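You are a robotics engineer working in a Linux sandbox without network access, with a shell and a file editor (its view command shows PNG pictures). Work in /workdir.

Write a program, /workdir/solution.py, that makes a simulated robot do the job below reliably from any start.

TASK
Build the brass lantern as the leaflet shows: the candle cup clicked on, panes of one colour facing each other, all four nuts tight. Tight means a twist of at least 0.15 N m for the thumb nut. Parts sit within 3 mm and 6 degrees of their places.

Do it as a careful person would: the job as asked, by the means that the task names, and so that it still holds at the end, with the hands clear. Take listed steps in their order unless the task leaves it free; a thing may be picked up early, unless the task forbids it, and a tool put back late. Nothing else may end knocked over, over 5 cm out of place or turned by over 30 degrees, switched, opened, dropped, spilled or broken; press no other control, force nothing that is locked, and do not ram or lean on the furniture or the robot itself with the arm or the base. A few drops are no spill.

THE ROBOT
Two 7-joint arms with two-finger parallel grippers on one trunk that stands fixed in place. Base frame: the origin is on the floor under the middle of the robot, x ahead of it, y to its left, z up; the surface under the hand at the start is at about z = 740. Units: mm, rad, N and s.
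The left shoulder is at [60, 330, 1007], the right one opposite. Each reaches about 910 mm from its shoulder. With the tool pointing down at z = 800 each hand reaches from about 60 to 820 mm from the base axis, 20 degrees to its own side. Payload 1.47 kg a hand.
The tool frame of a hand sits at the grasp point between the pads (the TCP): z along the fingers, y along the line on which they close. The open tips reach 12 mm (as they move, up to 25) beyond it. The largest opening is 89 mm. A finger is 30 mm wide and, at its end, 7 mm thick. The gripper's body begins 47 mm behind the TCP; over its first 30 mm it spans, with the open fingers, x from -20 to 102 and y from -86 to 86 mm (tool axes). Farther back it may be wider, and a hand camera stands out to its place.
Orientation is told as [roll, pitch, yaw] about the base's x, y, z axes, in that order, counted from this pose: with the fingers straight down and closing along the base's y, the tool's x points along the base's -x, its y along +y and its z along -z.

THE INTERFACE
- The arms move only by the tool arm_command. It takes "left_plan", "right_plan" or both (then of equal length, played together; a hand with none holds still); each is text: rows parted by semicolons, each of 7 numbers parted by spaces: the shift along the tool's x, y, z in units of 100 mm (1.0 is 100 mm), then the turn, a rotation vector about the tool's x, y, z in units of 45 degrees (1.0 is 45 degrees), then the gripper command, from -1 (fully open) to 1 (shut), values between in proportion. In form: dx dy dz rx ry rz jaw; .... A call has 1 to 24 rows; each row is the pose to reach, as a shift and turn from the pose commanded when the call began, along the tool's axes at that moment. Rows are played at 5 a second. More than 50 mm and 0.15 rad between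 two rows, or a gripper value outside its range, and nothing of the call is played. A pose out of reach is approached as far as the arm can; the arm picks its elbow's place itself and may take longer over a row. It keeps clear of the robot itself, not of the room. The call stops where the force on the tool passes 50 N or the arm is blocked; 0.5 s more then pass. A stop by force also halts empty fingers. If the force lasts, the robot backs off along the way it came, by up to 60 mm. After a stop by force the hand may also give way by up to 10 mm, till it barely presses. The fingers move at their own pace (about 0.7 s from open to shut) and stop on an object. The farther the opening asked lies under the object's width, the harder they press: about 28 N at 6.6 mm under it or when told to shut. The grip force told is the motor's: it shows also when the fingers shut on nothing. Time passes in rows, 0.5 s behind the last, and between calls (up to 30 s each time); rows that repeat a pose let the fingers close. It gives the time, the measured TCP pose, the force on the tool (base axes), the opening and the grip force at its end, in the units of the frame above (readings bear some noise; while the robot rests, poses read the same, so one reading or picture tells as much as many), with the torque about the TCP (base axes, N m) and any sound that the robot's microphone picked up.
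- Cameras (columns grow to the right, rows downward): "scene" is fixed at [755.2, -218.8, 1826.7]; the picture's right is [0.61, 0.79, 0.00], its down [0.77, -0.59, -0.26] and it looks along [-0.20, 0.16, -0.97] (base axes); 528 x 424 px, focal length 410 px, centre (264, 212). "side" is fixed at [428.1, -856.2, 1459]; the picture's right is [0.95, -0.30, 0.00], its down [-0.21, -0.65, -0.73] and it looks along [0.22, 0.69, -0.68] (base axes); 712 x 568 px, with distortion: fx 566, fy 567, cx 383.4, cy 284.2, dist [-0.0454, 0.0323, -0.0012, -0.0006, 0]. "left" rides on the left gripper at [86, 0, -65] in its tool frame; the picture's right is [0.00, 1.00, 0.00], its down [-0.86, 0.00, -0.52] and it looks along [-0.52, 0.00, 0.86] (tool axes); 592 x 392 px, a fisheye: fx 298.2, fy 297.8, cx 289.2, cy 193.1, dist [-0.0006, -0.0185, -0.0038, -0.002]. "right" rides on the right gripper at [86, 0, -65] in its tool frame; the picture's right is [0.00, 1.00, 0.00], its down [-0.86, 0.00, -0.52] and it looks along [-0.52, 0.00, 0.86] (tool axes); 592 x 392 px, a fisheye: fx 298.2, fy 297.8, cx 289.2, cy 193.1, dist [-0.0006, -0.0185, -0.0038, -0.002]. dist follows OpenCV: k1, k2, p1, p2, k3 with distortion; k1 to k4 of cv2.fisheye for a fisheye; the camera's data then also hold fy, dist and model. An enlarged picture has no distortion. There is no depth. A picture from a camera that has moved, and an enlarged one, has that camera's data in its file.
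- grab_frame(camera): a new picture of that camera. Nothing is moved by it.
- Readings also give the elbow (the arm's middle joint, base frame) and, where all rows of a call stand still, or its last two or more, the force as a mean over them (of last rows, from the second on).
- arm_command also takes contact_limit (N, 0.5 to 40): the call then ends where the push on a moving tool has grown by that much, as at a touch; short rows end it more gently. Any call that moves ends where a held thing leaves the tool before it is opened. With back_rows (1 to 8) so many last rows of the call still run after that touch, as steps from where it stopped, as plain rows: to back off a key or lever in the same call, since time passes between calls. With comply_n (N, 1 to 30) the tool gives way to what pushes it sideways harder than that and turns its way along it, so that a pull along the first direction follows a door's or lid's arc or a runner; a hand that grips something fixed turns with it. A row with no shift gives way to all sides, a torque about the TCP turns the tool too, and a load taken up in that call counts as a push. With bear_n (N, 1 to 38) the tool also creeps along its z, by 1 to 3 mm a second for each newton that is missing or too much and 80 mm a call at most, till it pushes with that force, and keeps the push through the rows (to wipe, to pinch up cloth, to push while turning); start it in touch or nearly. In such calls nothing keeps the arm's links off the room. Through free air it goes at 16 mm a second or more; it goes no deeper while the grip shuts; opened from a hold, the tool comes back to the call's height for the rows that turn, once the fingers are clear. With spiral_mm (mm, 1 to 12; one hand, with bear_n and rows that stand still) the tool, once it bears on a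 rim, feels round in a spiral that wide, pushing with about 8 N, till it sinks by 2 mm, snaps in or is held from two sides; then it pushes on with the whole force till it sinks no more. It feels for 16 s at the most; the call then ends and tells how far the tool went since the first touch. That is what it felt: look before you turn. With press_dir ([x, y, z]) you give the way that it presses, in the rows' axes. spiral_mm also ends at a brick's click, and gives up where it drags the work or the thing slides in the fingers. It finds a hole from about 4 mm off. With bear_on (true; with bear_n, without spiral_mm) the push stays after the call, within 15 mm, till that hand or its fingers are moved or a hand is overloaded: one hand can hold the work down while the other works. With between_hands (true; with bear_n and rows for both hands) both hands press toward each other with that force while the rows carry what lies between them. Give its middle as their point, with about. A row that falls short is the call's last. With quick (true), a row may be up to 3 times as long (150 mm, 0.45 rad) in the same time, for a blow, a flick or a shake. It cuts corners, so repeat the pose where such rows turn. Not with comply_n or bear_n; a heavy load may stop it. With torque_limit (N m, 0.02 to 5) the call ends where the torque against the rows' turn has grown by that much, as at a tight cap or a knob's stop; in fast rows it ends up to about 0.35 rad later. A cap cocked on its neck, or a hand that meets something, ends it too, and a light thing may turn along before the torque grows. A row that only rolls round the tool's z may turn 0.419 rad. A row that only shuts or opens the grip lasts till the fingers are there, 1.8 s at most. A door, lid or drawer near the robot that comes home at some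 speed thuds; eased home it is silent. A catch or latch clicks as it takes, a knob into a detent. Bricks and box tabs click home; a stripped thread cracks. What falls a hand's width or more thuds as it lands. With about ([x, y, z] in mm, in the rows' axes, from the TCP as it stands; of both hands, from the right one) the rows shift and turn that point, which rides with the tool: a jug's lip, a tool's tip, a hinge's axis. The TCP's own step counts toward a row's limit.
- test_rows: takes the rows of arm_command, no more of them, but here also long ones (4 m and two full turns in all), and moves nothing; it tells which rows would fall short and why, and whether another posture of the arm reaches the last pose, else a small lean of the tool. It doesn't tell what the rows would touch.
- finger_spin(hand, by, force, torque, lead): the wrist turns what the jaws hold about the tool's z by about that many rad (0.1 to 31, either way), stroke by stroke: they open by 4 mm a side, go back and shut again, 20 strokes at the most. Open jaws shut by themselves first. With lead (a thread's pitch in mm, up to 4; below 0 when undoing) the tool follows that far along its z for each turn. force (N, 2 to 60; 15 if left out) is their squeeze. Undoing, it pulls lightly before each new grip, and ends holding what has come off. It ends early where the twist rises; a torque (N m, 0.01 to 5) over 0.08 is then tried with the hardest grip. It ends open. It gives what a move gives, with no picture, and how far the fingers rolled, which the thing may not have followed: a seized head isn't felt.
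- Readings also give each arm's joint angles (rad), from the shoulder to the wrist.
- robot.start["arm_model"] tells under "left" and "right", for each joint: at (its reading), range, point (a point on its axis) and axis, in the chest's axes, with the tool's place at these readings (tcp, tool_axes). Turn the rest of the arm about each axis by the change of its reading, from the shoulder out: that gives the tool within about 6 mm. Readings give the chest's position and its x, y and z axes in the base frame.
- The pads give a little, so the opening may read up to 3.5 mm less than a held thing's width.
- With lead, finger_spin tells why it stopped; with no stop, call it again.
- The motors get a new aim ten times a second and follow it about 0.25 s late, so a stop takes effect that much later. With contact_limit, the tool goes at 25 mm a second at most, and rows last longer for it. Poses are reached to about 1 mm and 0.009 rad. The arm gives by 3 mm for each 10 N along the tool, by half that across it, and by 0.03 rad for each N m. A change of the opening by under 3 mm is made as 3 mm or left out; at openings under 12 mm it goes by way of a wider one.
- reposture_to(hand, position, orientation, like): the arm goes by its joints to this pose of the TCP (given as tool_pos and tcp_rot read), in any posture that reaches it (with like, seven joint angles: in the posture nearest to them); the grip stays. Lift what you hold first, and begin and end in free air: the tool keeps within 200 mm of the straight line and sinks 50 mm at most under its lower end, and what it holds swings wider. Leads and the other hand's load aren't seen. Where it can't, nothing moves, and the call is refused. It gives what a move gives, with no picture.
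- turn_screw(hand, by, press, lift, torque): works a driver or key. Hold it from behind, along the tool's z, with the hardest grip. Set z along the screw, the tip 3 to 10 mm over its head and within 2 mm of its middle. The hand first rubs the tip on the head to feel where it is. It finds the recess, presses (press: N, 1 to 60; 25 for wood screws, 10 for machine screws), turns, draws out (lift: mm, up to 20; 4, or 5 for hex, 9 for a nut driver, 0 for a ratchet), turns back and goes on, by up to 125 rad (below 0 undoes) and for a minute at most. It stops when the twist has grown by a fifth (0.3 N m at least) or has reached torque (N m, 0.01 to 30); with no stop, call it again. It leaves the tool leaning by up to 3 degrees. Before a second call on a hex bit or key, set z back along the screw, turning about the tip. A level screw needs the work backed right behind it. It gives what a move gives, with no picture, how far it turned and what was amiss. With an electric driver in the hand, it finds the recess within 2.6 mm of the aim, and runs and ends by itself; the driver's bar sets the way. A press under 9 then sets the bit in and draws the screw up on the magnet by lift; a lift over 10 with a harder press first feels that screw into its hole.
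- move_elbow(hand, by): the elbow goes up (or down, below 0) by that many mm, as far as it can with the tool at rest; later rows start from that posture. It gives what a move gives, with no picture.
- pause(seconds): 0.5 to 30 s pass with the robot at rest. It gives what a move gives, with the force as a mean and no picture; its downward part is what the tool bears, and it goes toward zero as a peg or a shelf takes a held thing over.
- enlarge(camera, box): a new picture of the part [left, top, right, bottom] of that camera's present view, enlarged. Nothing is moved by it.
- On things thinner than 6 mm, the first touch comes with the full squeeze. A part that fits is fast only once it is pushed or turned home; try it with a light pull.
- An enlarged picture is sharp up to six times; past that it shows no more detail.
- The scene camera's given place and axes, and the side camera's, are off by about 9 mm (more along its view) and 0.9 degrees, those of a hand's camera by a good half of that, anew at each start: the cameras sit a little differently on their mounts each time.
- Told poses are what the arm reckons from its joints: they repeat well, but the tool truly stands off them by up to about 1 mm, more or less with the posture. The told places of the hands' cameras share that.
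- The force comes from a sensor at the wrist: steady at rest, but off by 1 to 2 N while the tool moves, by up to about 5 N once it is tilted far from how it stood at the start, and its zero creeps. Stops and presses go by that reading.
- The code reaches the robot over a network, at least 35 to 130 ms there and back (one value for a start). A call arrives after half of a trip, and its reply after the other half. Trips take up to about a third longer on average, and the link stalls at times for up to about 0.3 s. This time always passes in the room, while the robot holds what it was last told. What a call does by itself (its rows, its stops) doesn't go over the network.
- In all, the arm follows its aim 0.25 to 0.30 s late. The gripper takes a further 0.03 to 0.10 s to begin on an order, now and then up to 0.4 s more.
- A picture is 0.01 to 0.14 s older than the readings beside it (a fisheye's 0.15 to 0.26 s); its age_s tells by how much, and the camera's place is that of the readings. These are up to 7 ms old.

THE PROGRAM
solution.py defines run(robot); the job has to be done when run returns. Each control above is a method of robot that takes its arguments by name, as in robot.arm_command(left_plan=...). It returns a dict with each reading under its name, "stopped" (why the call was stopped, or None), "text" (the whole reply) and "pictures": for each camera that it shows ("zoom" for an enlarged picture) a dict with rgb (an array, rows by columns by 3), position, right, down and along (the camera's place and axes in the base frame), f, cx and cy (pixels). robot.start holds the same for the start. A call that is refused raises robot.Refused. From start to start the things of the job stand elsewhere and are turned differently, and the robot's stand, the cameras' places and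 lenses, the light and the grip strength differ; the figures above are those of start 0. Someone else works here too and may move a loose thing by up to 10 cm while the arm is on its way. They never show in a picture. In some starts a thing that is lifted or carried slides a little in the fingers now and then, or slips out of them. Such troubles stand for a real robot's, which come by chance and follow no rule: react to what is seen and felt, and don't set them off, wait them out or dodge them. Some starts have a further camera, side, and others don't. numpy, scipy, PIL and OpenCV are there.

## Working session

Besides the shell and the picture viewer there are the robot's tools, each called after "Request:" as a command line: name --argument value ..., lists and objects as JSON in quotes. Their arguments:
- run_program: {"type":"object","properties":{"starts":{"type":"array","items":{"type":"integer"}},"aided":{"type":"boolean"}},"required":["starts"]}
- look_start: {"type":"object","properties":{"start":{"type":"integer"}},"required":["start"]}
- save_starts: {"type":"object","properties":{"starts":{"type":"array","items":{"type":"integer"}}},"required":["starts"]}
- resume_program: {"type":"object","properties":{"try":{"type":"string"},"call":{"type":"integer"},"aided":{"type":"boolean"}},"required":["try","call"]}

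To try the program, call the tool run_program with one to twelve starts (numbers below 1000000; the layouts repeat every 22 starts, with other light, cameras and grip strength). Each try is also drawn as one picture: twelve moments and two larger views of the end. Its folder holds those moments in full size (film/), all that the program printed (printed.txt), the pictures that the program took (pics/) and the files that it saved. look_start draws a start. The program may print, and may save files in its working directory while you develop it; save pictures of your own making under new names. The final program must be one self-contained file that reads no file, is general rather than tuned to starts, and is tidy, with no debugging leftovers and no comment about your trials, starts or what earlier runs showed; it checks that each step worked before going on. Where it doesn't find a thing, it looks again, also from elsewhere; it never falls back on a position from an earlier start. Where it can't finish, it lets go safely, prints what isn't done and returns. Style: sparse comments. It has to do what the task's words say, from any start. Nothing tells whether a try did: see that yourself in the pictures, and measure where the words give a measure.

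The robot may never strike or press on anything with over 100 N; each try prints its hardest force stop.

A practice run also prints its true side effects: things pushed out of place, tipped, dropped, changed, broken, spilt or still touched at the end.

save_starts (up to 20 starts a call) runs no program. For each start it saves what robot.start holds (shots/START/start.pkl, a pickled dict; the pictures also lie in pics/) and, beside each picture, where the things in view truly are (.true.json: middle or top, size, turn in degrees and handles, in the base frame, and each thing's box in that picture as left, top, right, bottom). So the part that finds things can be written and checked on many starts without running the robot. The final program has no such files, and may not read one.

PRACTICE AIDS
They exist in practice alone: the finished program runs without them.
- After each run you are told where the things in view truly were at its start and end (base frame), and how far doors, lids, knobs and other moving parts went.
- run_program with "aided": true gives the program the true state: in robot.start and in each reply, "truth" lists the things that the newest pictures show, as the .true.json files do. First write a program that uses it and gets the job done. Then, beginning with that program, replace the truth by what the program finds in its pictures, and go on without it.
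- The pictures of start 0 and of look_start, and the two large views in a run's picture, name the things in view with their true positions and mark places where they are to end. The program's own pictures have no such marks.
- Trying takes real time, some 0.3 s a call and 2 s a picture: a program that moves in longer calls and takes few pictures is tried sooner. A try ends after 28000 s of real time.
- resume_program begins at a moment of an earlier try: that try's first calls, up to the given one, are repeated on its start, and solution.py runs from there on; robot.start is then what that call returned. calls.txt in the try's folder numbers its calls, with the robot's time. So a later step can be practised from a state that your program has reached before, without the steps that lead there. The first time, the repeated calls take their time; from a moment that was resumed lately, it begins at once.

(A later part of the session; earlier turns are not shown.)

```bash
cd /workdir; sed -n 491,979p src/h_job.py
```

```text
    def close_in(self, hand, part, grasp):
        goal, hand.tare = part.gripped @ grasp.pose, hand.read("force")[2]
        self.check(hand, hand.move(goal @ shift(z=-40)))
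        if self.feel(hand, goal, (0, 20)) > 4:
            hand.move(goal @ shift(z=-HOVER))
            raise Mishap(f"the fingers met something beside the {part.kind}", part)
        if part.kind in SHEETS and grasp.width > 5:
            grasp = self.reach_round_edges(hand, part, grasp)
        if not max(0.55 * grasp.width, grasp.width - 3.5) < hand.grip(0) < grasp.width + 1.8:
            hand.grip(grasp.opening)
            hand.move(goal @ shift(z=-HOVER))
            raise Mishap(f"the fingers missed the {part.kind}", part)
        hand.load, part.seat, part.propped = part, None, False
        hand.grasp = Grasp(grasp.pose, hand.opening, released(grasp.width, grasp.opening))

    def reach_round_edges(self, hand, part, grasp):
        """Feels for what a flat sheet lies on, so that the fingertips just skim it as they shut."""
        inward = part.pose[:3, 1] * np.sign(part.pose[:3, 1] @ hand.aim[:3, 2])
        deepest = frame(7 * inward) @ hand.aim
        for _ in range(2):
            growth = shift(z=tip_depth(grasp.width) - tip_depth(hand.width))
            short = self.feel(hand, deepest @ growth, (0, 8), 3)
            hand.move(frame(-0.2 * inward) @ hand.pose @ inv(growth))
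            if short < 5:
                break
            hand.grip(grasp.width + 4)
        return grasp._replace(pose=inv(part.pose) @ hand.pose)

    def weigh(self, hand, rise, most=8.5):
        """Raises the load; if it is too heavy, it has caught on something and is put back."""
        part, start = hand.load, hand.aim
        self.check(hand, hand.move(shift(z=rise) @ start, stride=min(rise / 2, 15)))
        if hand.tare - hand.read("force")[2] > most:
            self.feel(hand, start, (0, 10), 15)
            self.let_go(hand)
            raise Mishap(f"the {part.kind} is caught on something", part)

    def lift(self, hand):
        if hand.load.corners[:, 2].min() < BOARD + LIFT - 10:
            self.weigh(hand, LIFT, 6.5 if hand.load.kind == "roof" else 4)

    def let_go(self, hand):
        self.check(hand)
        hand.load = None
        hand.grip(hand.grasp.opening)
        self.withdraw(hand)

    def free_room(self, part, heights):
        """How far each place on the table is from the other parts that stand higher than it."""
        points = np.vstack([apply(other.pose, other.shape.hull) for other in self.besides(part)])
        room = np.zeros(len(heights))
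        for height in np.unique(heights):
            tree = cKDTree(points[points[:, 2] > height + 5, :2])
            room[heights == height] = tree.query(self.places[heights == height, :2])[0]
        return room

    def discomfort(self, part, hands):
        """How badly each place on the table suits the part, and whether it is flat, free and in reach."""
        heights = ground(self.places, self.parts)
        size = part.shape.radius + 10
        flat = np.all([ground(self.places + step, self.parts) == heights for step in polygon(size, 0, 8)], 0)
        track = np.linspace(self.foot.pose[:2, 3], self.site, 8)
        room = np.minimum(self.free_room(part, heights), cKDTree(track).query(self.places[:, :2])[0] - 95)
        far = np.min([norm((self.places - hand.shoulder)[:, :2], axis=1) for hand in hands], 0)
        cost = (2 * np.maximum(abs(far - 590) - 50, 0) + norm(self.places - part.middle, axis=1) / 4
                + 3 * np.maximum(size + 50 - room, 0) + 5 * np.maximum(size + 35 - self.margins, 0))
        return cost, flat & (room > min(size, 50)) & (self.margins > min(size, 50)) & (far < 690)

    def spots(self, part, hands):
        """A few places from which one of the hands can take the part."""
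        cost, usable = self.discomfort(part, hands)
        found = []
        while len(found) < 5 and usable.any():
            place = self.places[usable][cost[usable].argmin()]
            found.append(np.r_[place[:2], ground([place], self.parts)])
            usable &= norm(self.places - place, axis=1) > 40
        return found

    def ready(self, part, pose, hands):
        """Whether a hand could reach in over the end of the lying part, as it must to stand it up."""
        axis = pose[:3, 0 if part.kind in SHEETS else 2]
        place = apply(pose, part.shape.middle if part.kind in SHEETS else HOLDS[part.kind][0].place[:3, 3])
        lean, opening = (20, 88) if part.kind in SHEETS else (50, 40)
        picks = [tool_pose(place + 25 * Z, heading(axis) + flip, lean * DEG * np.cross(Z, axis)) for flip in (0, np.pi)]
        return any(min(hand.strain(T) for hand in hands) < 1.5 and clearance(gripper_shape(opening), T, self.besides(part)) > 8
                   for T in picks)

    def havens(self, part, hands):
        """Groups of poses, with their costs, in which the part can be left for one of the hands; the best first.

        A sheet that lies flat comes to a hand by way of the other one."""
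        if part.kind in SHEETS:
            others = [other for other in self.besides(part) if other.kind not in TRAYS]
            yield [(pose, min(norm(slot[:3, 3] - hand.shoulder) for hand in hands) / 200) for slot in self.slots
                   if clearance(SHAPES["pane"], shift(z=14) @ slot, others) > 6 for pose in alike(part.kind, slot)]
            hands = [self.other(hand) for hand in hands]
        spots = list(enumerate(self.spots(part, hands)))
        if part.kind not in SHEETS:
            yield [(frame(spot) @ resting(part, 0, yaw), 0.1 * rank) for rank, spot in spots for yaw in range(0, 360, 15)]
        lying = [(frame(spot) @ resting(part, 90, yaw), 0.1 * rank) for rank, spot in spots for yaw in range(0, 360, 20)]
        lying = [(pose, cost + 2 * (not self.ready(part, pose, hands))) for pose, cost in lying]
        for drop in (0, 6, 12):
            yield [(shift(z=drop) @ pose @ turn(Z, roll), cost) for pose, cost in lying for roll in (0, np.pi)]

    def way_aside(self, part, hands, **wishes):
        groups = (zip(*group) for group in self.havens(part, hands) if group)
        return next(filter(None, (self.easiest(part, targets, (28,), extra=costs, **wishes) for targets, costs in groups)), None)

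    def set_aside(self, part, hands):
        """Leaves the part where one of the hands can take it anew."""
        hand, target = self.take(part, lambda: self.way_aside(part, hands))
        self.lift(hand)
        self.travel(hand, shift(z=28) @ target @ hand.grasp.pose)
        view = hand.picture(np.vstack([part.corners, part.at(target).corners]), 20)
        if hand.grasp.width > 5:
            with suppress(Mishap):
                self.sight_load([view], hand)
        slotted = self.slot_of(part.at(target)) is not None
        if slotted:
            target = frame(self.nudge(hand)) @ self.sight_rack(view, target) @ target
        self.check(hand, hand.move(shift(z=20) @ target @ hand.grasp.pose))
        if self.sink(hand, hand.aim[2, 3] - 24, (4, 18), 4 + 3 * slotted) > 11 and self.misses % 4 < 3:
            self.misses += 1
            raise Mishap(f"the {part.kind} met something on its way down")
        self.let_go(hand)
        self.misses = 0

    def way_out(self, part, bold=False):
        """The (hand, first pose, step) of a push that takes the part to where it can be gripped, or else far."""
        costs, tree = self.discomfort(part, self.hands)[0], cKDTree(self.places[:, :2])
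        options, least = {}, np.clip(self.margins[tree.query(part.middle[:2])[1]] - 4, 22, 45) if bold else 45
        for hand, first, step, strain in pushes(self.hands, part, self.parts, bold):
            start, place = tree.query([first[:2, 3], (part.middle + step)[:2]])[1]
            repeats = sum(norm(old - first[:3, 3]) < 15 for old in self.pushed)
            cost = strain + costs[place] / 100 + 1.5 * repeats + 0.2 * self.tries * RANDOM.random()
            option = cost, hand, shift(z=1.8 * (self.margins[start] < 15)) @ first, step
            if self.margins[place] > least and option[0] < options.get(tuple(step), [np.inf])[0]:
                options[tuple(step)] = option
        if not options and bold:
            raise Mishap(f"the {part.kind} can't be gripped or pushed", part)
        if not options:
            return self.way_out(part, True)
        options = sorted(options.values(), key=lambda option: option[0])[:30]
        for _, hand, first, step in options:
            moved = part.at(frame(step - 12 * unit(step)) @ part.pose)
            if self.easiest(moved, [moved.pose], (), obstacles=[moved, *self.besides(part)]):
                return hand, first, step
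        return min(options, key=lambda option: option[0] - norm(option[3]) / 30)[1:]

    def shove(self, part):
        """Pushes a part that the fingers can't get round."""
        hand, first, step = self.way_out(part)
        self.pushed.append(first[:3, 3])
        hand.width = 0
        self.travel(hand, shift(z=40) @ first)
        if self.feel(hand, first, (0, 15), 3) < 6:
            hand.move(frame(0.6 * Z) @ hand.aim, frame(step + 6 * unit(step) + 0.6 * Z) @ hand.aim, stride=10, contact_limit=3)
        self.withdraw(hand)
        raise Mishap(f"the {part.kind} had to be pushed free", part)

    def nudge(self, hand):
        """A small level shift, another one after each miss."""
        return hand.aim[:3, :2] @ NUDGES[self.misses % len(NUDGES)] * [1, 1, 0]

    # ------------------------------------------------------------ building

    def secure_nuts(self):
        """Moves the nuts that lie on the brink of the board, from where they could roll off the table."""
        self.put_down()
        for nut in sorted(self.loose("nut"), key=lambda nut: nut.middle[0]):
            under = ground(nut.middle + polygon(14, 0, 8), self.parts)
            if np.ptp(under) > 0 and nut.middle[2] > TABLE + 17 and nut.pose[2, 2] < 0.95:
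                with suppress(NoWay):
                    self.set_aside(nut, self.hands)

    def choose_site(self):
        """The place for the foot that both arms reach best."""
        far = np.max([norm((self.places - hand.shoulder)[:, :2], axis=1) for hand in self.hands], 0)
        room = self.free_room(self.foot, self.places[:, 2]) * (ground(self.places, self.parts) == TABLE)
        cost = far + 10 * np.maximum(82 - self.margins, 0) + 12 * np.maximum(110 - room, 0)
        self.site = self.places[cost.argmin(), :2]

    def fetch_foot(self):
        """Slides the foot to its site by a rod."""
        foot = self.foot
        for _ in range(4):
            way = np.r_[self.site - foot.pose[:2, 3], 0]
            if norm(way) < 15:
                return
            rod = max(RODS, key=lambda rod: foot.pose[:3, :2] @ rod @ way)
            lead = foot.pose[:3, :2] @ rod
            angle = wrap(heading(lead) - heading(way))
            swung = 2 * np.arctan(np.tan(angle / 2) * np.exp(-norm(way) / 200)) - angle
            pull = frame(way + rot(Z * swung) @ lead - lead)
            options = []
            for hand, quarter, pitch in product(self.hands, range(4), (0, 10, 20, 30)):
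                grasp = tool_pose((*rod, 124), quarter * np.pi / 2) @ turn(Y, pitch * DEG) @ shift(z=-12)
                T = foot.pose @ grasp
                cost = sum(hand.strain(P) for P in (T, T @ shift(z=-80), pull @ T)) + 0.1 * (hand.role != "working")
                options.append((cost, hand, grasp))
            _, hand, grasp = min(options, key=lambda option: option[0])
            hand.width = 30
            self.travel(hand, foot.pose @ grasp @ shift(z=-75))
            self.sight_lantern(hand.picture(foot.corners))
            self.check(hand, hand.move(foot.pose @ grasp @ shift(z=-55)))
            if self.feel(hand, foot.pose @ grasp, ()) > 4 or not 5 < hand.grip(0) < 9:
                raise Mishap("the fingers missed the rod", foot)
            stopped = hand.move(shift(z=1) @ pull @ hand.aim, stride=14)
            hand.grip(30)
            pivot = hand.pose @ inv(grasp) @ shift(*rod, 124)
            self.check(hand, hand.move(hand.aim @ shift(z=-75), still=2))
            view = hand.picture()
            guesses = [foot.at(shift(*pivot[:2, 3], TABLE) @ turn(Z, heading(foot.pose[:3, 0]) + extra * DEG) @ shift(*-rod))
                       for extra in range(-50, 51, 4)]
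            foot.pose = likeliest(guesses, [view], self.besides(foot), (3, 2, 1)).pose
            self.sight_lantern(view)
            self.check(hand, stopped)

    def height_over(self, part, seat):
        """How far over the seat the part is; infinite if it isn't in line with it."""
        offset = inv(self.foot.pose @ seat) @ part.pose
        return offset[2, 3] if norm(offset[:2, 3]) < 3 and offset[2, 2] > 0.99 else np.inf

    def measure(self, hand):
        """Measures the lantern and the load over it, from two sides."""
        part = hand.load
        points = np.vstack([part.corners, self.foot.corners])
        own, second = hand.picture(points, 12), self.second_view(hand, points)
        if part.kind == "roof":
            # The roof hides the lantern from its own hand, so it is the roof that ties the views together.
            self.sight_load([own], hand)
            seen = part.fit([second], self.built, (2, 2, 2, 0.3, 0.3, 0.3)).search(2).refine().pose
            second.pose = part.pose @ inv(seen) @ second.pose
            self.sight_lantern(own, second)
        else:
            self.sight_lantern(own)
            self.sight_load([own, self.tied(second)], hand)

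    def line_up(self, hand, seat, depth):
        """Brings the load to just over the mouth of its seat."""
        def over(rise):
            return self.foot.pose @ shift(z=rise) @ seat @ hand.grasp.pose

        self.travel(hand, over(OVER_RODS - seat[2, 3]))
        self.measure(hand)
        if seat[2, 3] + depth < POST_TOP_Z:
            self.check(hand, hand.move(over(OVER_RODS - seat[2, 3]), still=0))
            self.check(hand, hand.move(over(depth + 14), contact_limit=4, still=2))
            self.sight_lantern(hand.picture(self.foot.corners[self.foot.corners[:, 2] < TABLE + 40], 12))
        elif hand.load.kind == "nut":
            self.sight_thread(hand, seat)
        self.check(hand, hand.move(frame(self.nudge(hand)) @ over(depth + 7), stride=20))

    def thread(self, hand, seat, depth):
        """Starts a sheet into its grooves. A corner that catches turns it almost unfelt, so it is looked at."""
        self.sink(hand, hand.aim[2, 3] - 18, (4, 11), 7)
        self.measure(hand)
        corners = apply(inv(self.foot.pose @ seat) @ hand.load.pose, [(-42.5, 0, 0), (42.5, 0, 0)])
        if corners[:, 2].max() > depth - 3 or np.ptp(corners[:, 2]) > 5 or self.height_over(hand.load, seat) > depth:
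            self.misses += 1
            raise Mishap(f"the {hand.load.kind} didn't enter its grooves")

    def lower(self, hand, seat, depth):
        """Lowers the load into its seat, whose mouth is depth over it."""
        home, kind = hand.pose[2, 3] - (hand.load.pose - self.foot.pose @ seat)[2, 3], hand.load.kind
        first = {"panel": PANEL_GAP, "nut": 5, "candle": 2}.get(kind, 4)
        for _ in range(4):
            if hand.aim[2, 3] > home + first:
                self.sink(hand, home + first, (depth - first,), 20 if kind == "candle" else 12)
            short = hand.pose[2, 3] - home
            if not first + 3 < short < depth - 4 or kind == "nut":
                break
            hand.move(frame(0.15 * hand.read("force") * [1, 1, 0] + 2 * Z) @ hand.aim, still=0)
        if short > depth - 4:
            self.misses += 1
            raise Mishap(f"the {kind} didn't go in")
        if kind != "panel" and short < 6:
            self.sink(hand, home - 5, (0, 8), 5)

    def click_on(self, hand):
        for force in (30, 38):
            stopped = hand.play([shift(z=-2 * k) @ hand.aim for k in range(1, 21)], contact_limit=force)
            clicked = "snap" in self.readings["text"]
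            if not stopped:
                hand.move(hand.pose, stride=10)
            if clicked or self.feel(hand, shift(z=7) @ hand.aim, (0, 5), 3) > 2:
                return
        raise Mishap("the cup didn't click on")

    def screw_down(self, hand, seat):
        """Tells whether the nut is tight. One that has slid off the hand's axis has to be gripped anew first."""
        if not from_above(hand.grasp.pose[None])[0]:
            return False
        lowest = (self.foot.pose @ seat)[2, 3] + 34
        hand.load, hand.width = None, hand.grasp.opening
        for twist in TWISTS:
            if hand.aim[2, 3] < lowest and hand.opening > hand.grasp.width + 4:
                self.check(hand, hand.move(shift(z=lowest + 2 - hand.aim[2, 3]) @ hand.aim))
            if "twist" in (hand.act("finger_spin", by=16, lead=PITCH, torque=twist)["stopped"] or ""):
                return True
        return False

    def confirm(self, hand, part, seat):
        """Looks whether the part is in its seat, and how far down."""
        points = np.vstack([part.corners, self.foot.corners])
        views = [] if part.kind == "roof" else [hand.picture(points, 12)]
        if not self.seen_in(part, seat, [self.tied(view) for view in views + [self.second_view(hand, points)]]):
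            raise Mishap(f"the {part.kind} is not in its place")

    def candidates(self):
        """The parts that could go in next, the most urgent first."""
        begun = [part for part in self.built if not part.home]
        if self.carrier or begun:
            return [self.carrier.load] if self.carrier else begun
        wanted = {step[:2] for step in self.due}
        if not any(self.loose(*sort) for sort in wanted):
            self.search([])
        return sorted((part for sort in wanted for part in self.loose(*sort)), key=lambda part: (
            not part.propped, self.slot_of(part) is None, min(norm(part.middle - hand.shoulder) for hand in self.hands)))

    def way_in(self, part, seats, **wishes):
        """The (hand, grasp, seat) that takes the part into one of the seats, or None."""
        gap = PANEL_GAP * (part.kind == "panel")
        base = self.foot.pose @ shift(z=gap)
        way = self.easiest(part, [base @ seat for seat in seats], (OVER_RODS - seats[0][2, 3] - gap,),
                           allowed=from_above if part.kind == "nut" else lambda poses: poses[:, 2, 2] < -0.7, **wishes)
        return way and (way[0], way[1], inv(base) @ way[2])

    def offer(self, giver, tool, seats, room):
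        """The giver's load at that tool pose, and the grasp by which the other hand could take it to a seat."""
        sheet, others = giver.load.at(tool @ giver.in_hand), self.besides(giver.load)
        fingers = [Part("hand", None, tool @ shift(x), gripper_shape(round(giver.grasp.width + 8))) for x in (-3, 3)]
        way = self.way_in(sheet, seats, by=[self.other(giver)], obstacles=[sheet, *fingers, *others])
        return way and approach_room(way[1].opening, sheet.pose @ way[1].pose, others) > room and (sheet.pose, way[1])

    def hand_over(self, part, seats, takers):
        """Takes a sheet by an end and passes it to the other hand, which grips it by a long edge."""
        giver, _ = self.take(part, lambda: self.way_aside(part, takers, by=[self.other(hand) for hand in takers], allowed=by_an_end))
        self.lift(giver)
        taker = self.other(giver)
        for room in (15, 10, 10):
            free = (T for T in meetings(giver, taker, self.foot.pose[:2, 3]) if self.room(giver, T) > 25)
            meeting = next((T for T in islice(free, 0, 150, 6) if self.offer(giver, T, seats, room)), None)
            if meeting is not None:
                self.travel(giver, meeting)
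                self.sight_load([giver.picture(part.corners, 20)], giver)
                offer = self.offer(giver, giver.pose, seats, 4)
                if offer:
                    break
        else:
            raise NoWay(f"the hands can't meet over the {part.kind}")
        pose, grasp = offer
        taker.width = grasp.opening
        self.travel(taker, pose @ grasp.pose @ shift(z=-75), "taking")
        self.check(giver)
        part.pose, taker.role = pose, "working"
        self.close_in(taker, part, grasp)
        giver.load = None
        giver.grip(giver.grasp.width + 8)
        self.check(giver, giver.move(giver.aim @ shift(z=-50)))

    def fetch(self, part, seats):
        """Takes the part by a grasp that lets it go into its seat, after a change of grasp if need be."""
        for _ in range(3):
            try:
                return self.take(part, lambda: self.way_in(part, seats))
            except NoWay:
                if part.seat is not None:
                    raise
            top = self.foot.pose @ tool_pose((*seats[0][:2, 3], OVER_RODS + 2 * part.shape.middle[2] + 10), 0)
            hands = sorted(self.hands, key=lambda hand: -hand.posture(top)[0])
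            hands = hands if hands[1].posture(top)[0] > 15 else hands[:1]
            if part.kind in SHEETS:
                with suppress(NoWay):
                    self.hand_over(part, seats, hands)
                    continue
            self.set_aside(part, hands)
        return self.take(part, lambda: self.way_in(part, seats))

    def put_in(self, part, seats):
        """Takes the part into its seat as far as one grasp allows; tells whether it is home."""
        kind, depth = part.kind, HEIGHTS[part.kind][0] - seats[0][2, 3]
        begun = part.seat is not None
        hand, seat = self.fetch(part, [part.seat] if begun else seats)
        if not begun:
            self.lift(hand)
            self.line_up(hand, seat, depth)
            if kind in SHEETS:
                self.thread(hand, seat, depth)
        self.lower(hand, seat, depth)
        if kind == "cup":
            self.click_on(hand)
        part.seat, part.fast = seat, False
        try:
            part.fast = kind != "nut" or self.screw_down(hand, seat)
            self.let_go(hand)
            self.confirm(hand, part, seat)
        except Mishap as mishap:
            raise Mishap(str(mishap), part) from mishap
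        return part.home

    def fit_next(self):
        parts = self.candidates()
        for part in parts:
            if part.kind in SHEETS and abs(part.pose[2, 2]) < 0.8 and self.mishaps_at(part) % 3 == 2 and not self.carrier:
                continue
            step = next(step for step in self.due if step.colour == part.colour and (part.seat is None or fills(part, step)))
            try:
                if not any(self.put_in(part, seats_of(step)) for _ in range(2)):
                    raise Mishap(f"the {part.kind} is not home")
                return
            except NoWay:
                if self.carrier or part.seat is not None:
                    raise
        if parts:
            self.shove(parts[self.tries % len(parts)])
        if self.undone:
            raise Mishap(f"no {self.due[0].kind} is to be found")

    def recover(self, mishap):
        for hand in sorted(self.hands, key=lambda hand: hand.role == "working"):
            if hand.role == "watching" and self.tries > 2:
                self.park(hand)
            if hand.role == "working":
                if not hand.load and hand.width == 0:
                    hand.grip(hand.grasp.opening if hand.grasp else 30)
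                self.withdraw(hand)
        part = mishap.part
        if part:
            views = self.look_round(part.middle)
            if part.kind in HEIGHTS and part in self.besides(self.carrier and self.carrier.load):
                if part.seat is None or not self.seen_in(part, part.seat, views):
                    self.parts.remove(part)
                    self.refuted.append(part)
            self.register(Survey(views, WORK_AREA), True)
            if self.lacking(part.kind, part.colour):
                self.search(views)
        if self.tries % 8 == 7:
            self.put_down()

    def persist(self, step, *arguments):
        """Does the step, and tries again after each mishap."""
        trouble, self.misses = None, 0
        for self.tries in range(20):
            try:
                if trouble:
                    self.recover(trouble)
                return step(*arguments)
            except Mishap as mishap:
                trouble = mishap
        raise trouble

    def build(self):
        self.take_stock()
        if not self.loose("foot"):
            raise Mishap("the foot is not to be found")
        self.choose_site()
        self.persist(self.secure_nuts)
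        self.persist(self.fetch_foot)
        while self.undone:
            self.persist(self.fit_next)

    def put_down(self):
        if self.carrier:
            self.set_aside(self.carrier.load, self.hands)

    def stand_clear(self):
        for hand in sorted(self.hands, key=lambda hand: hand.role != "working"):
            self.park(hand)


def from_above(poses):
    return (poses[:, 2, 2] < -0.998) & (poses[:, 2, 3] > 31) & (abs(poses[:, :2, 3]).max(1) < 2.5)


def by_an_end(poses):
    return abs(poses[:, 0] @ (0, 0, 20, 1)) > 18


def run(robot):
    builder = Builder(robot)
    for stage in (builder.build, lambda: builder.persist(builder.put_down), lambda: builder.persist(builder.stand_clear)):
        try:
            stage()
        except Exception as trouble:
            print(f"Gave up: {trouble}.")
    left = [step.kind for step in builder.undone]
    print(f"Not fitted: {', '.join(left)}." if left else "The lantern is built.")
```

```bash
cd /workdir; cat src/a_base.py src/b_shape.py src/c_parts.py src/g_plan.py
```

```text
"""Builds the brass lantern: cup, candle, posts, pierced panels, panes, roof, thumb nuts."""
from collections import namedtuple
from contextlib import suppress
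from copy import copy
from functools import lru_cache
from itertools import islice, product, takewhile

import cv2
import numpy as np
from numpy.linalg import inv, norm
from scipy.ndimage import gaussian_filter, map_coordinates, maximum_filter1d
from scipy.optimize import least_squares
from scipy.spatial import ConvexHull, cKDTree
from scipy.spatial.distance import cdist
from scipy.spatial.transform import Rotation

TABLE = 740.0
BOARD = 749.0
X, Y, Z = np.eye(3)
DEG = np.pi / 180
RANDOM = np.random.default_rng(0)


# ---------------------------------------------------------------- geometry

def rot(vector):
    return Rotation.from_rotvec(vector).as_matrix()


def rotvec(R):
    return Rotation.from_matrix(R[:3, :3]).as_rotvec()


def frame(p=(0, 0, 0), R=np.eye(3)):
    T = np.eye(4)
    T[:3, :3], T[:3, 3] = R, p
    return T


def rigid(T):
    u, _, vt = np.linalg.svd(T[:3, :3])
    return frame(T[:3, 3], u @ vt)


def shift(x=0.0, y=0.0, z=0.0):
    return frame((x, y, z))


def turn(axis, angle):
    return frame(R=rot(axis * angle))


def apply(T, points):
    return np.asarray(points, float) @ T[:3, :3].T + T[:3, 3]


def unit(v):
    return v / (norm(v, axis=-1, keepdims=True) + 1e-12)


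def dot(a, b):
    return (a * b).sum(-1)


def wrap(angle, period=2 * np.pi):
    return (angle + period / 2) % period - period / 2


def heading(v):
    return np.arctan2(v[1], v[0])


def upright(T, height=0.0):
    """The pose without its tilt, taken out about the point at that height."""
    return frame(apply(T, height * Z) - height * Z) @ turn(Z, heading(T[:3, 0]))


def between(a, b):
    """The shortest rotation vector that takes direction a to direction b."""
    axis = np.cross(a, b)
    return unit(axis) * np.arctan2(norm(axis), a @ b)


# ---------------------------------------------------------------- shapes

class Shape:
    """Convex solids for hiding and clearance, and points on edges for fitting to pictures."""

    def __init__(self, spacing=1.5):
        self.spacing = spacing
        self.solids, self.rows = [], []

    def line(self, a, b, left, right=None, smooth=False):
        a, b = np.asarray(a, float), np.asarray(b, float)
        count = int(norm(b - a) / self.spacing + 0.8)
        for t in (np.arange(count) + 0.5) / count:
            self.rows.append([*(a + (b - a) * t), *unit(b - a), *left, *(left if right is None else right), smooth])

    def loop(self, points, normal):
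        for a, b in zip(points, np.roll(points, -1, 0)):
            self.line(a, b, normal)

    def stack(self, levels, edges=True):
        """A solid through a pile of polygons, each counter-clockwise seen from the next."""
        levels = np.asarray(levels, float)
        axis = unit(np.cross(levels[0, 1] - levels[0, 0], levels[0, 2] - levels[0, 1]))
        along = np.roll(levels, -1, 1) - levels
        faces = unit(np.cross(along[:-1], levels[1:] - levels[:-1]))
        count = levels.shape[1]
        for low, high, sides in zip(levels, levels[1:], faces):
            if (high[0] - low[0]) @ axis > 0.01:
                step = max(1, count // 16)
                normals = np.vstack([sides[::step], -axis, axis])
                corners = np.vstack([low[::step], high[::step]])
                self.solids.append((normals, (np.vstack([low, high]) @ normals.T).max(0), corners))
        if edges:
            caps = np.concatenate([np.tile(-axis, (1, count, 1)), faces, np.tile(axis, (1, count, 1))])
            for i, level in enumerate(levels):
                for j in range(count):
                    under, over = caps[i, j], caps[i + 1, j]
                    self.line(level[j], level[j] + along[i, j], under, over, under @ over > 0.9)
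                    if i < len(faces):
                        beside = faces[i, j - 1]
                        self.line(level[j], levels[i + 1, j], beside, over, beside @ over > 0.8)
        return self

    def lathe(self, profile, sides=32, at=(0, 0), edges=True):
        return self.stack([polygon(r, z, sides, at) for r, z in profile], edges)

    def box(self, low, high, edges=False):
        (a, b, c), (d, e, f) = np.minimum(low, high), np.maximum(low, high)
        return self.stack([[(a, b, z), (d, b, z), (d, e, z), (a, e, z)] for z in (c, f)], edges)

    def done(self):
        rows = np.array(self.rows, float).reshape(-1, 13)
        self.points, self.tangents, self.left, self.right = (rows[:, i:i + 3] for i in (0, 3, 6, 9))
        self.smooth = rows[:, 12] > 0
        self.feet = self.corners = np.vstack([solid[2] for solid in self.solids])
        halves = np.vstack([(c + np.roll(c, k, 0)) / 2 for _, _, c in self.solids for k in (1, len(c) // 2)])
        self.hull = np.vstack([self.corners, halves, self.points[::4]])
        self.middle = (self.corners.min(0) + self.corners.max(0)) / 2
        self.radius = norm(self.corners - self.middle, axis=1).max()
        return self

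    def hides(self, eye, points):
        hidden = np.zeros(len(points), bool)
        for normals, offsets, _ in self.solids:
            gap = offsets - 0.15 - normals @ eye
            rate = (points - eye) @ normals.T
            with np.errstate(divide="ignore", invalid="ignore"):
                t = gap / rate
            enter = np.where(rate < 0, t, 0).max(1)
            hidden |= np.maximum(enter, 0) < np.minimum(np.where(rate > 0, t, 1).min(1), 1)
        return hidden

    def distance(self, points):
        return np.min([(points @ normals.T - offsets).max(1) for normals, offsets, _ in self.solids], 0)


def polygon(r, z, sides=32, at=(0, 0)):
    angles = (np.arange(sides) + 0.5) * 2 * np.pi / sides
    r = r / np.cos(np.pi / sides) if sides == 4 else r
    return np.c_[at[0] + r * np.cos(angles), at[1] + r * np.sin(angles), np.full(sides, z)]


RODS = np.array([(50, 50), (50, -50), (-50, 50), (-50, -50)], float)
RING, PEGS = (-85, 72), list(product((5, 75), (67, 133)))
HOLDERS = [(x, y) for x in (-99, -33, 33, 99) for y in (-60, 60)]
FLOOR_Z, POST_TOP_Z, ROOF_TOP_Z, ROD_TOP_Z = 24.0, 134.0, 137.0, 152.0


def foot_shape():
    shape = Shape(2).lathe([(69.9, 3.2), (69.9, 9.2)], 4).lathe([(68.1, 12.1), (63, FLOOR_Z)], 4)
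    shape.box((-60, -60, 0), (60, 60, 12))
    for at in RODS:
        shape.lathe([(3, FLOOR_Z), (3, 131.8)], 4, at).lathe([(3, 131.8), (3, 150.4), (2, ROD_TOP_Z)], 16, at)
    return shape.lathe([(4, FLOOR_Z), (4, 31.8), (2.8, 33)], 16).done()


def cup_shape():
    shape = Shape().lathe([(19, 0), (19, 10)]).lathe([(13.5, 10), (13.5, 27)])
    shape.loop(polygon(11.9, 27), Z)
    return shape.done()


def post_shape():
    shape = Shape().lathe([(9, 0), (9, 110)], 4, edges=False)
    for quarter in range(4):
        R = rot(Z * quarter * np.pi / 2)
        shape.line(R @ [9, 9, 0], R @ [9, 9, 110], R @ X, R @ Y)
        for side in (1, -1):
            shape.line(R @ [9, 2 * side, 5], R @ [9, 2 * side, 105], R @ X)
        for z, out in ((0, -Z), (110, Z)):
            shape.line(R @ [5.5, -3.75, z], R @ [5.5, 3.75, z], out)
            shape.line(R @ [4.45, -4.45, z], R @ [4.45, 4.45, z], out)
            for side in (1, -1):
                mouth = R @ [9, 3.75 * side, z]
                shape.line(mouth, R @ [9, 9 * side, z], R @ X, out)
                shape.line(mouth, R @ [9, 2 * side, z] - 5 * out, R @ X)
                shape.line(mouth, R @ [5.5, 3.75 * side, z], out)
    return shape.done()


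def sheet_shape(height, pierced):
    outline = [(-42.5, 0), (42.5, 0), (44, 5), (44, height - 5),
               (42.5, height), (-42.5, height), (-44, height - 5), (-44, 5)]
    shape = Shape(2).stack([[(x, y, z) for x, z in outline] for y in (1.5, -1.5)])
    for x in np.arange(-28, 29, 14) if pierced else ():
        for y in (1.5, -1.5):
            shape.loop(np.array([(x - 4.5, y, 18), (x, y, 8), (x + 4.5, y, 18), (x, y, 28)]), unit(y * Y))
    return shape.done()


def roof_shape():
    shape = Shape(2).lathe([(64, 0), (64, 3)], 4)
    for at in RODS:
        shape.loop(polygon(4, 3, 16, at), Z)
    shape.lathe([(34, 3), (33.5, 20), (30, 30), (23, 38), (11, 45)], 16, edges=False)
    return shape.lathe([(12, 45), (12, 67.3), (6, 72), (0.5, 74)]).done()


def nut_shape():
    shape = Shape().lathe([(7.4, 0), (7.4, 12)]).lathe([(12.4, 12), (12.4, 24)]).lathe([(11, 24), (1, 33)])
    shape.loop(polygon(3.8, 0, 16), -Z)
    shape.done()
    shape.feet = shape.corners[shape.corners[:, 2] < 25]
    return shape


def board_shape():
    shape = Shape(3).box((-125, -160, 0), (125, 160, 9), edges=True).lathe([(14.5, 9), (14.5, 22)], 16, RING)
    shape.loop(polygon(11, 22, 16, RING), Z)
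    for at in PEGS:
        shape.lathe([(3, 9), (3, 45)], 4, at, edges=False)
    return shape.done()


def rack_shape():
    shape = Shape(4).box((-125, -125, 0), (125, 125, 9), edges=True)
    for x, y in HOLDERS:
        shape.box((x - 6, y - 49, 9), (x + 6, y + 49, 23), edges=True)
    return shape.done()


SHAPES = {
    "foot": foot_shape(), "cup": cup_shape(), "post": post_shape(), "roof": roof_shape(),
    "candle": Shape().lathe([(8.5, 0), (10.5, 2), (10.5, 58), (8.5, 60)]).done(),
    "panel": sheet_shape(36, True), "pane": sheet_shape(72, False),
    "nut": nut_shape(), "board": board_shape(), "rack": rack_shape(),
    "wick": Shape(0.3).lathe([(0.8, 60.5), (0.8, 66)], 8).done(),
    "thread": Shape(0.5).lathe([(3, ROOF_TOP_Z), (3, 150.4), (2, ROD_TOP_Z)], 16).done(),
}


def merged(items):
    """One shape out of several (shape, pose) pairs."""
    whole = Shape()
    whole.rows = np.vstack([np.c_[apply(T, s.points), np.hstack([v @ T[:3, :3].T for v in (s.tangents, s.left, s.right)]),
                                  s.smooth] for s, T in items])
    for shape, T in items:
        for normals, offsets, corners in shape.solids:
            turned = normals @ T[:3, :3].T
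            whole.solids.append((turned, offsets + turned @ T[:3, 3], apply(T, corners)))
    return whole.done()


def tip_depth(opening):
    """How far the fingertips reach beyond the TCP."""
    return np.sqrt(55 ** 2 - (opening / 2 - 9) ** 2) - 29.9


@lru_cache(maxsize=None)
def gripper_shape(opening):
    shape, tip, y = Shape(), tip_depth(opening), opening / 2
    for side in (1, -1):
        shape.box((-15, side * y, tip - 38), (15, side * (y + 7), tip))
        shape.box((-9, side * y, tip - 38), (9, side * (y + 13), tip - 9))
        link = [(y + 1, tip - 37), (y + 16, tip - 38), (51 + 0.8 * y, tip - 60 - 0.4 * y),
                (51 + 0.8 * y, tip - 74 - 0.3 * y), (45, -92), (min(y + 1, 22), -47)]
        shape.stack([[(x, side * v, z) for v, z in link[::-side]] for x in (-16, 16)], edges=False)
    shape.stack([[(-x, -51, z), (x, -51, z), (x, 51, z), (-x, 51, z)] for x, z in ((38, -155), (24, -47))], edges=False)
    shape.lathe([(95, -300), (95, -215), (48, -190), (48, -155)], 8, edges=False)
    for half, outline in ((15, [(72, -78), (97, -64), (108, -88), (88, -102)]),
                          (6, [(32, -114), (78, -86), (84, -96), (32, -128)])):
        shape.stack([[(x, v, z) for x, z in outline] for v in (-half, half)], edges=False)
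    return shape.box((-56, -16, -160), (-25, 16, -82)).done()


@lru_cache(maxsize=None)
def finger_shape(opening):
    """What of the gripper can hide things from its own camera."""
    shape = Shape()
    shape.solids = gripper_shape(opening).solids[:7]
    return shape.done()


def finger_outline():
    """The edges of the wide open fingers that their camera sees against the room."""
    shape, y = Shape(0.7).box((-1, -1, -1), (1, 1, 1)), 44.42
    for side in (1, -1):
        for line in (((15, y + 6.9, 2), (15, y + 6.9, 8)), ((15, y + 2, 9.7), (15, y + 5.5, 9.7)),
                     ((-10, y, 10.5), (10, y, 10.5)), ((-15.1, y, -20), (-15.1, y, 7))):
            shape.line(*np.array(line) * [1, side, 1], X)
    shape.done().radius = 50
    return shape
# ---------------------------------------------------------------- planning

# A way to grip a part: the place between the fingers, with z towards the wrist and y the closing direction; the
# width there; the turns about z and y; how far the fingertips reach past the place, and stand aside of it; a cost.
Hold = namedtuple("Hold", "place width step pitches reaches asides cost")
Grasp = namedtuple("Grasp", "pose width opening")
ANY = (*range(-160, 161, 10), -5, 5)
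ON_END = turn(X, np.pi / 2)
ON_FACE = [turn(X, side * np.pi / 2) @ shift(z=1.5) for side in (1, -1)]


def sheet_holds(height, depth):
    """By the faces at the top, by the faces at an end, and with the pads' corners across the edges where it lies flat."""
    return ([Hold(shift(z=height - depth), 3, 180, ANY, (depth, depth - 6), (0, 7, -7), 0)]
            + [Hold(shift(x, 0, height - depth), 3, 180, (0, 10, -10, 20, -20), (depth, depth - 6), (0,), 0.25) for x in (-13, 13)]
            + [Hold(shift(x, 0, height / 2), 3, 180, range(0, 360, 15), (4,), (0,), 0.6) for x in (-34, 34)]
            + [Hold(shift(x, 0, height / 2) @ face, height, 180, (20, -20, 32, -32), (0,), (15, -15), 0.5 + abs(x) / 100)
               for x in (-35, -22, 0, 22, 35) for face in ON_FACE])


HOLDS = {
    "cup": [Hold(shift(z=19), 27, 15, ANY, (7, 4), (0, 7, -7), 0),
            Hold(shift(z=5), 38, 15, range(0, 360, 15), (6, 2), (0, 7, -7), 0.8)],
    "candle": [Hold(shift(z=46), 21, 15, ANY, (12, 7, 3), (0, 7, -7), 0),
               *(Hold(shift(z=z), 21, 15, range(0, 360, 15), (7, 3), (0, 7, -7), 1) for z in (12, 28))],
    "post": [Hold(shift(z=96), 18, 90, ANY, (14, 7, 2), (0, 7, -7), 0),
             *(Hold(shift(z=z), 18, 90, range(0, 360, 15), (6, 0), (0, 7, -7), 1) for z in (55, 75))],
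    "panel": sheet_holds(36, 9), "pane": sheet_holds(72, 12),
    "roof": [Hold(shift(z=58), 24, 15, (0, 5, -5, 10, -10, 20, -20), (9,), (0,), 0)],
    "nut": [Hold(shift(z=18), 24.8, 15, ANY, (9, 6, 3), (0, 3.5, -3.5, 7, -7), 0),
            Hold(shift(z=16.5) @ ON_END, 33, 180, range(0, 360, 10), (7, 4), (0, 7, -7), 1)],
}


@lru_cache(maxsize=None)
def grasps(kind):
    """Tool poses in the part's own frame, with the widths, openings and costs that go with them."""
    poses, facts = [], []
    for hold in HOLDS[kind]:
        arounds = np.array([hold.place @ tool_pose((0, 0, 0), angle * DEG) for angle in range(0, 360, hold.step)])
        for pitch, reach, aside in product(hold.pitches, hold.reaches, hold.asides):
            turned = arounds @ turn(Y, pitch * DEG) @ shift(aside, 0, reach - tip_depth(hold.width))
            fits = gripper_shape(round(hold.width + 2)).distance(apply(inv(turned[0]), SHAPES[kind].points)).min() > 0
            if fits and (abs(pitch) >= 30 or not aside or hold.cost):
                for room, cramped in ((30, 0), (16, 0.2), (8, 0.45)) if hold.width < 5 else ((16, 0), (8, 0.25)):
                    cost = hold.cost + 0.03 * (hold.reaches[0] - reach) + 0.015 * abs(aside) + cramped
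                    poses.append(turned)
                    facts += [(hold.width, round(max(hold.width + room, 13)), cost)] * len(turned)
    return np.vstack(poses), *np.array(facts).T


def released(width, opening):
    return round(min(opening, width + 16))


def alike(kind, pose):
    """The poses in which the part is just as well placed."""
    step = 15 if kind in ROUND else 180 if kind in SHEETS else 90
    return [pose @ turn(Z, angle * DEG) for angle in range(0, 360, step)]


def clearance(shape, pose, parts):
    """Roughly the gap between a shape and the parts; the ground may come a little nearer."""
    points = apply(pose, shape.hull)
    gap = points[:, 2].min() - TABLE + 1.5
    for part in parts:
        near = points[norm(points - part.middle, axis=1) < part.shape.radius + 30]
        if len(near) and near[:, 2].min() < part.corners[:, 2].max() + 40:
            theirs = apply(inv(pose) @ part.pose, part.shape.hull)
            gap = min(gap, min(part.distance(near).min(), shape.distance(theirs).min()) + 1.5 * (part.kind in TRAYS))
    return gap


def approach_room(opening, pose, parts):
    """The least gap that the open gripper has on its way in."""
    room = np.inf
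    for back in np.linspace(0, HOVER, 5):
        if room > 1.5:
            room = min(room, clearance(gripper_shape(round(opening)), pose @ shift(z=-back), parts))
    return room


def lowest(poses, widths):
    """The height of the gripper's lowest point at each pose."""
    heights = np.zeros(len(poses))
    for width in np.unique(widths):
        corners = gripper_shape(round(width)).corners
        heights[widths == width] = (poses[widths == width, 2, :3] @ corners[ConvexHull(corners).vertices].T).min(1)
    return heights + poses[:, 2, 3]


def plan(hand, part, targets, rises, parts, allowed=None, extra=0.0, tries=0):
    """The easiest (cost, grasp, target) that takes the part to one of the targets, or None.

    rises: the heights over the target at which the hand has to be able to hold it.
    allowed tells which grasps may be used, extra is each target's own cost.
    After failed tries it asks for more room and adds a random cost, so as to go another way."""
    held, others, targets = hand.load is part, [other for other in parts if other is not part], np.array(targets)
    poses, widths, openings, costs = (np.array([v]) for v in (*hand.grasp, 0.0)) if held else grasps(part.kind)
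    picks = part.gripped @ poses
    usable = allowed(poses) if allowed else np.ones(len(poses), bool)
    if not held:
        usable &= (abs(picks[:, 2, 1]) < 0.8) & (lowest(picks, widths) > ground(part.corners, parts).min() + 1)
        costs = costs + np.maximum.reduce([hand.strain(T) for T in (picks, picks @ shift(z=-HOVER), shift(z=LIFT) @ picks)])
    index = np.flatnonzero(usable & np.isfinite(costs))
    totals = np.full((len(targets), len(index)), np.inf)
    floors = ground(targets[:, :3, 3], parts)
    for batch in np.array_split(np.arange(len(targets)), totals.size // 40000 + 1):
        places = targets[batch, None] @ poses[index]
        k, j = np.nonzero((abs(places[..., 2, 1]) < 0.2) & (places[..., 2, 2] < -0.15))
        strains = np.maximum.reduce([hand.strain(shift(z=rise) @ places[k, j]) for rise in (0, *rises)])
        totals[batch[k], j] = np.where(lowest(places[k, j], widths[index[j]]) > floors[batch[k]] + 1, strains, np.inf)
    totals += costs[index] + np.reshape(extra, (-1, 1)) + 0.15 * tries * RANDOM.random(len(index))

    @lru_cache(maxsize=None)
    def room_to_pick(i):
        room = 10 if held else approach_room(openings[i], picks[i], parts)
        if held or room < 2.5:
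            return room
        skimming = max(1.7 - 0.2 * tries, 0) * (part.kind in SHEETS and widths[i] > 5)
        return min(room, clearance(gripper_shape(round(widths[i])), picks[i], others) + 1 - skimming)

    @lru_cache(maxsize=None)
    def hidden(i):
        eye = (picks[i] @ shift(z=-HOVER) @ LENS)[:3, 3]
        points = apply(part.pose, part.shape.points[::len(part.shape.points) // 40])
        return np.any([other.shape.hides(*(apply(inv(other.pose), p) for p in (eye, points))) for other in others
                       if norm(other.middle - part.middle) < 200] + [np.zeros(len(points))], 0).mean()

    best, checks = None, 0
    for flat in np.argsort(totals, axis=None):
        k, j = np.unravel_index(flat, totals.shape)
        i = index[j]
        if not totals[k, j] < (best[0] if best else np.inf) or checks + room_to_pick.cache_info().currsize > 900:
            break
        room, shape = room_to_pick(i), gripper_shape(released(widths[i], openings[i]))
        for rise in (0, 25):
            if room >= 2.5:
                room, checks = min(room, clearance(shape, shift(z=rise) @ targets[k] @ poses[i], others)), checks + 1
        if room >= 2.5:
            cost = totals[k, j] + 0.1 * (1 + tries) * max(5 - room, 0) + 1.5 * max(hidden(i) - 0.3, 0) * (not held)
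            if not best or cost < best[0]:
                best = cost, Grasp(poses[i], widths[i], round(openings[i])), targets[k]
    return best


def pushes(hands, part, parts, bold):
    """The level pushes (hand, first pose, step, strain) for which the shut fingers and the part have room.

    Along the rack's lanes its holders only guide the part; a bold push counts on that anywhere, also at the lantern."""
    others, fingers = [other for other in parts if other is not part], gripper_shape(0)
    points = apply(part.pose, part.shape.hull) - part.middle
    axis = heading(part.pose[:3, 0 if part.kind in SHEETS else 2])
    upstanding = [other for other in others if other.kind not in TRAYS]
    light = [other for other in upstanding if other.kind != "foot" and other.seat is None]
    ways = [(rot(Z * (axis + angle * DEG)) @ X, light if bold else others) for angle in np.arange(0, 360, 22.5)]
    ways += [(sign * rack.pose[:3, 1], upstanding) for rack in others for sign in (1, -1)
             if rack.kind == "rack" and ground(part.corners, [rack]).max() > TABLE]
    for way, obstacles in ways:
        way = unit(way * [1, 1, 0])
        snug = min(clearance(part.shape, shift(z=1) @ part.pose, obstacles), 1) - 1.5
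        steps = list(takewhile(lambda step: clearance(part.shape, frame(step + Z) @ part.pose, obstacles) > snug,
                               np.outer(np.arange(10, 241, 10), way)))[1::2]
        lane = points[abs(points @ np.cross(Z, way)) < 16]
        rear = (lane @ way).min()
        for hand, quarter, lean, depth in product(hands, range(4), (0, 25), (-10, -3, 1)) if steps else ():
            tips = part.middle + (rear - (21, 14)[quarter % 2]) * way
            tips[2] = max(tips[2] + lane[lane @ way < rear + 4, 2].min() + depth, ground([tips], parts)[0] - 1)
            first = tool_pose(tips, heading(way) + quarter * np.pi / 2,
                              lean * DEG * np.cross(rot(Z * hand.bearing(frame(tips))) @ X, Z)) @ shift(z=-tip_depth(0))
            first = shift(z=tips[2] - apply(first, fingers.corners)[:, 2].min()) @ first
            if np.isfinite(hand.strain(first)) and clearance(fingers, shift(z=2.5) @ first, parts) > 2.5:
                for step in takewhile(lambda step: clearance(fingers, frame(step + 2.5 * Z) @ first, others) > 2.5, steps):
                    yield hand, first, step, hand.strain(first) + hand.strain(frame(step) @ first) + 0.2 * max(depth, -4)


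def meetings(giver, taker, site):
    """Tool poses for a hand that holds a sheet, which turn one of its long edges to the other hand; the best first."""
    part, poses, offers = giver.load, [], []
    places = np.array([(site[0] + x, site[1] + y, TABLE + z) for x in (0, 60, 120) for y in range(-180, 181, 45)
                       for z in range(90, 251, 40)])
    for flip in (np.eye(4), inv(part.pose) @ part.flipped):
        grasp = inv(flip) @ giver.grasp.pose
        up, across = unit(Z - grasp[:3, 2]), unit(-Z - grasp[:3, 2]) * giver.side
        for yaw, tilt in product((0, 20, -20), (0, 10, -10)) if abs(grasp[2, 2]) < 0.9 else ():
            R = rot(Z * yaw * DEG) @ rot(X * tilt * DEG) @ np.array([np.cross(across, up), across, up])
            sheets = np.array([frame(place, R) @ frame(-part.shape.middle) for place in places])
            poses.append(sheets @ grasp)
            offers.append([sheets @ tool_pose(2.5 * part.shape.middle, swing) for swing in (0, np.pi)])
    if not poses:
        return []
    costs = giver.strain(np.array(poses)) + taker.strain(np.array(offers)).min(1)
    costs += (places[:, 2] - TABLE) / 150 + np.maximum(170 - norm(places[:, :2] - site, axis=1), 0) / 60
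    return np.vstack(poses)[np.argsort(costs, axis=None)[:np.isfinite(costs).sum()]]


def viewpoint(at, swing, raised, distance=320):
    """The tool pose whose camera looks at a place on the table."""
    T = tool_pose((0, 0, 0), swing * DEG) @ turn(Y, raised * DEG)
    camera = T @ LENS
    return frame(np.array([*at[:2], TABLE]) - distance * camera[:3, 2] - camera[:3, 3], T[:3, :3])


def lookouts(hand, foot):
    """Tool poses on the hand's own side from which its camera sees the lantern and what is held over it."""
    scene = apply(foot, [(x, y, z) for x, y in 1.3 * RODS for z in (0, 230)])
    found = []
    for around, roll, aside, up in product(range(70, 121, 10), range(-90, 91, 15), (-25, 0, 25), (0, 12)):
        back = rot(Z * hand.side * around * DEG) @ rot(-Y * 36 * DEG)
        camera = frame(foot[:3, 3] + 130 * Z + 420 * back[:, 0], back @ np.array([Y, -Z, -X]).T)
        T = camera @ turn(Z, roll * DEG) @ turn(Y, aside * DEG) @ turn(X, -up * DEG) @ inv(LENS)
        view = hand.outlook(T)
        pixels = view.project(scene)
        if view.inside(pixels, 5).all() and pixels[:, 1].max() < 280 and norm((T - foot)[:2, 3]) > 260:
            found.append(T)
    return np.array(found)


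HOVER, LIFT = 55, 35
VIEWPOINTS = {
    "right": [((640, -300), -100, 10), ((660, -480), -20, 22), ((690, -330), 0, 35), ((640, -380), 90, 10),
              ((660, -140), 30, 28), ((650, -30), -60, 15)],
    "left": [((640, 280), 100, 10), ((660, 380), 10, 22), ((690, 250), 0, 35), ((640, 280), -90, 10),
             ((660, 60), -30, 28)],
}
```

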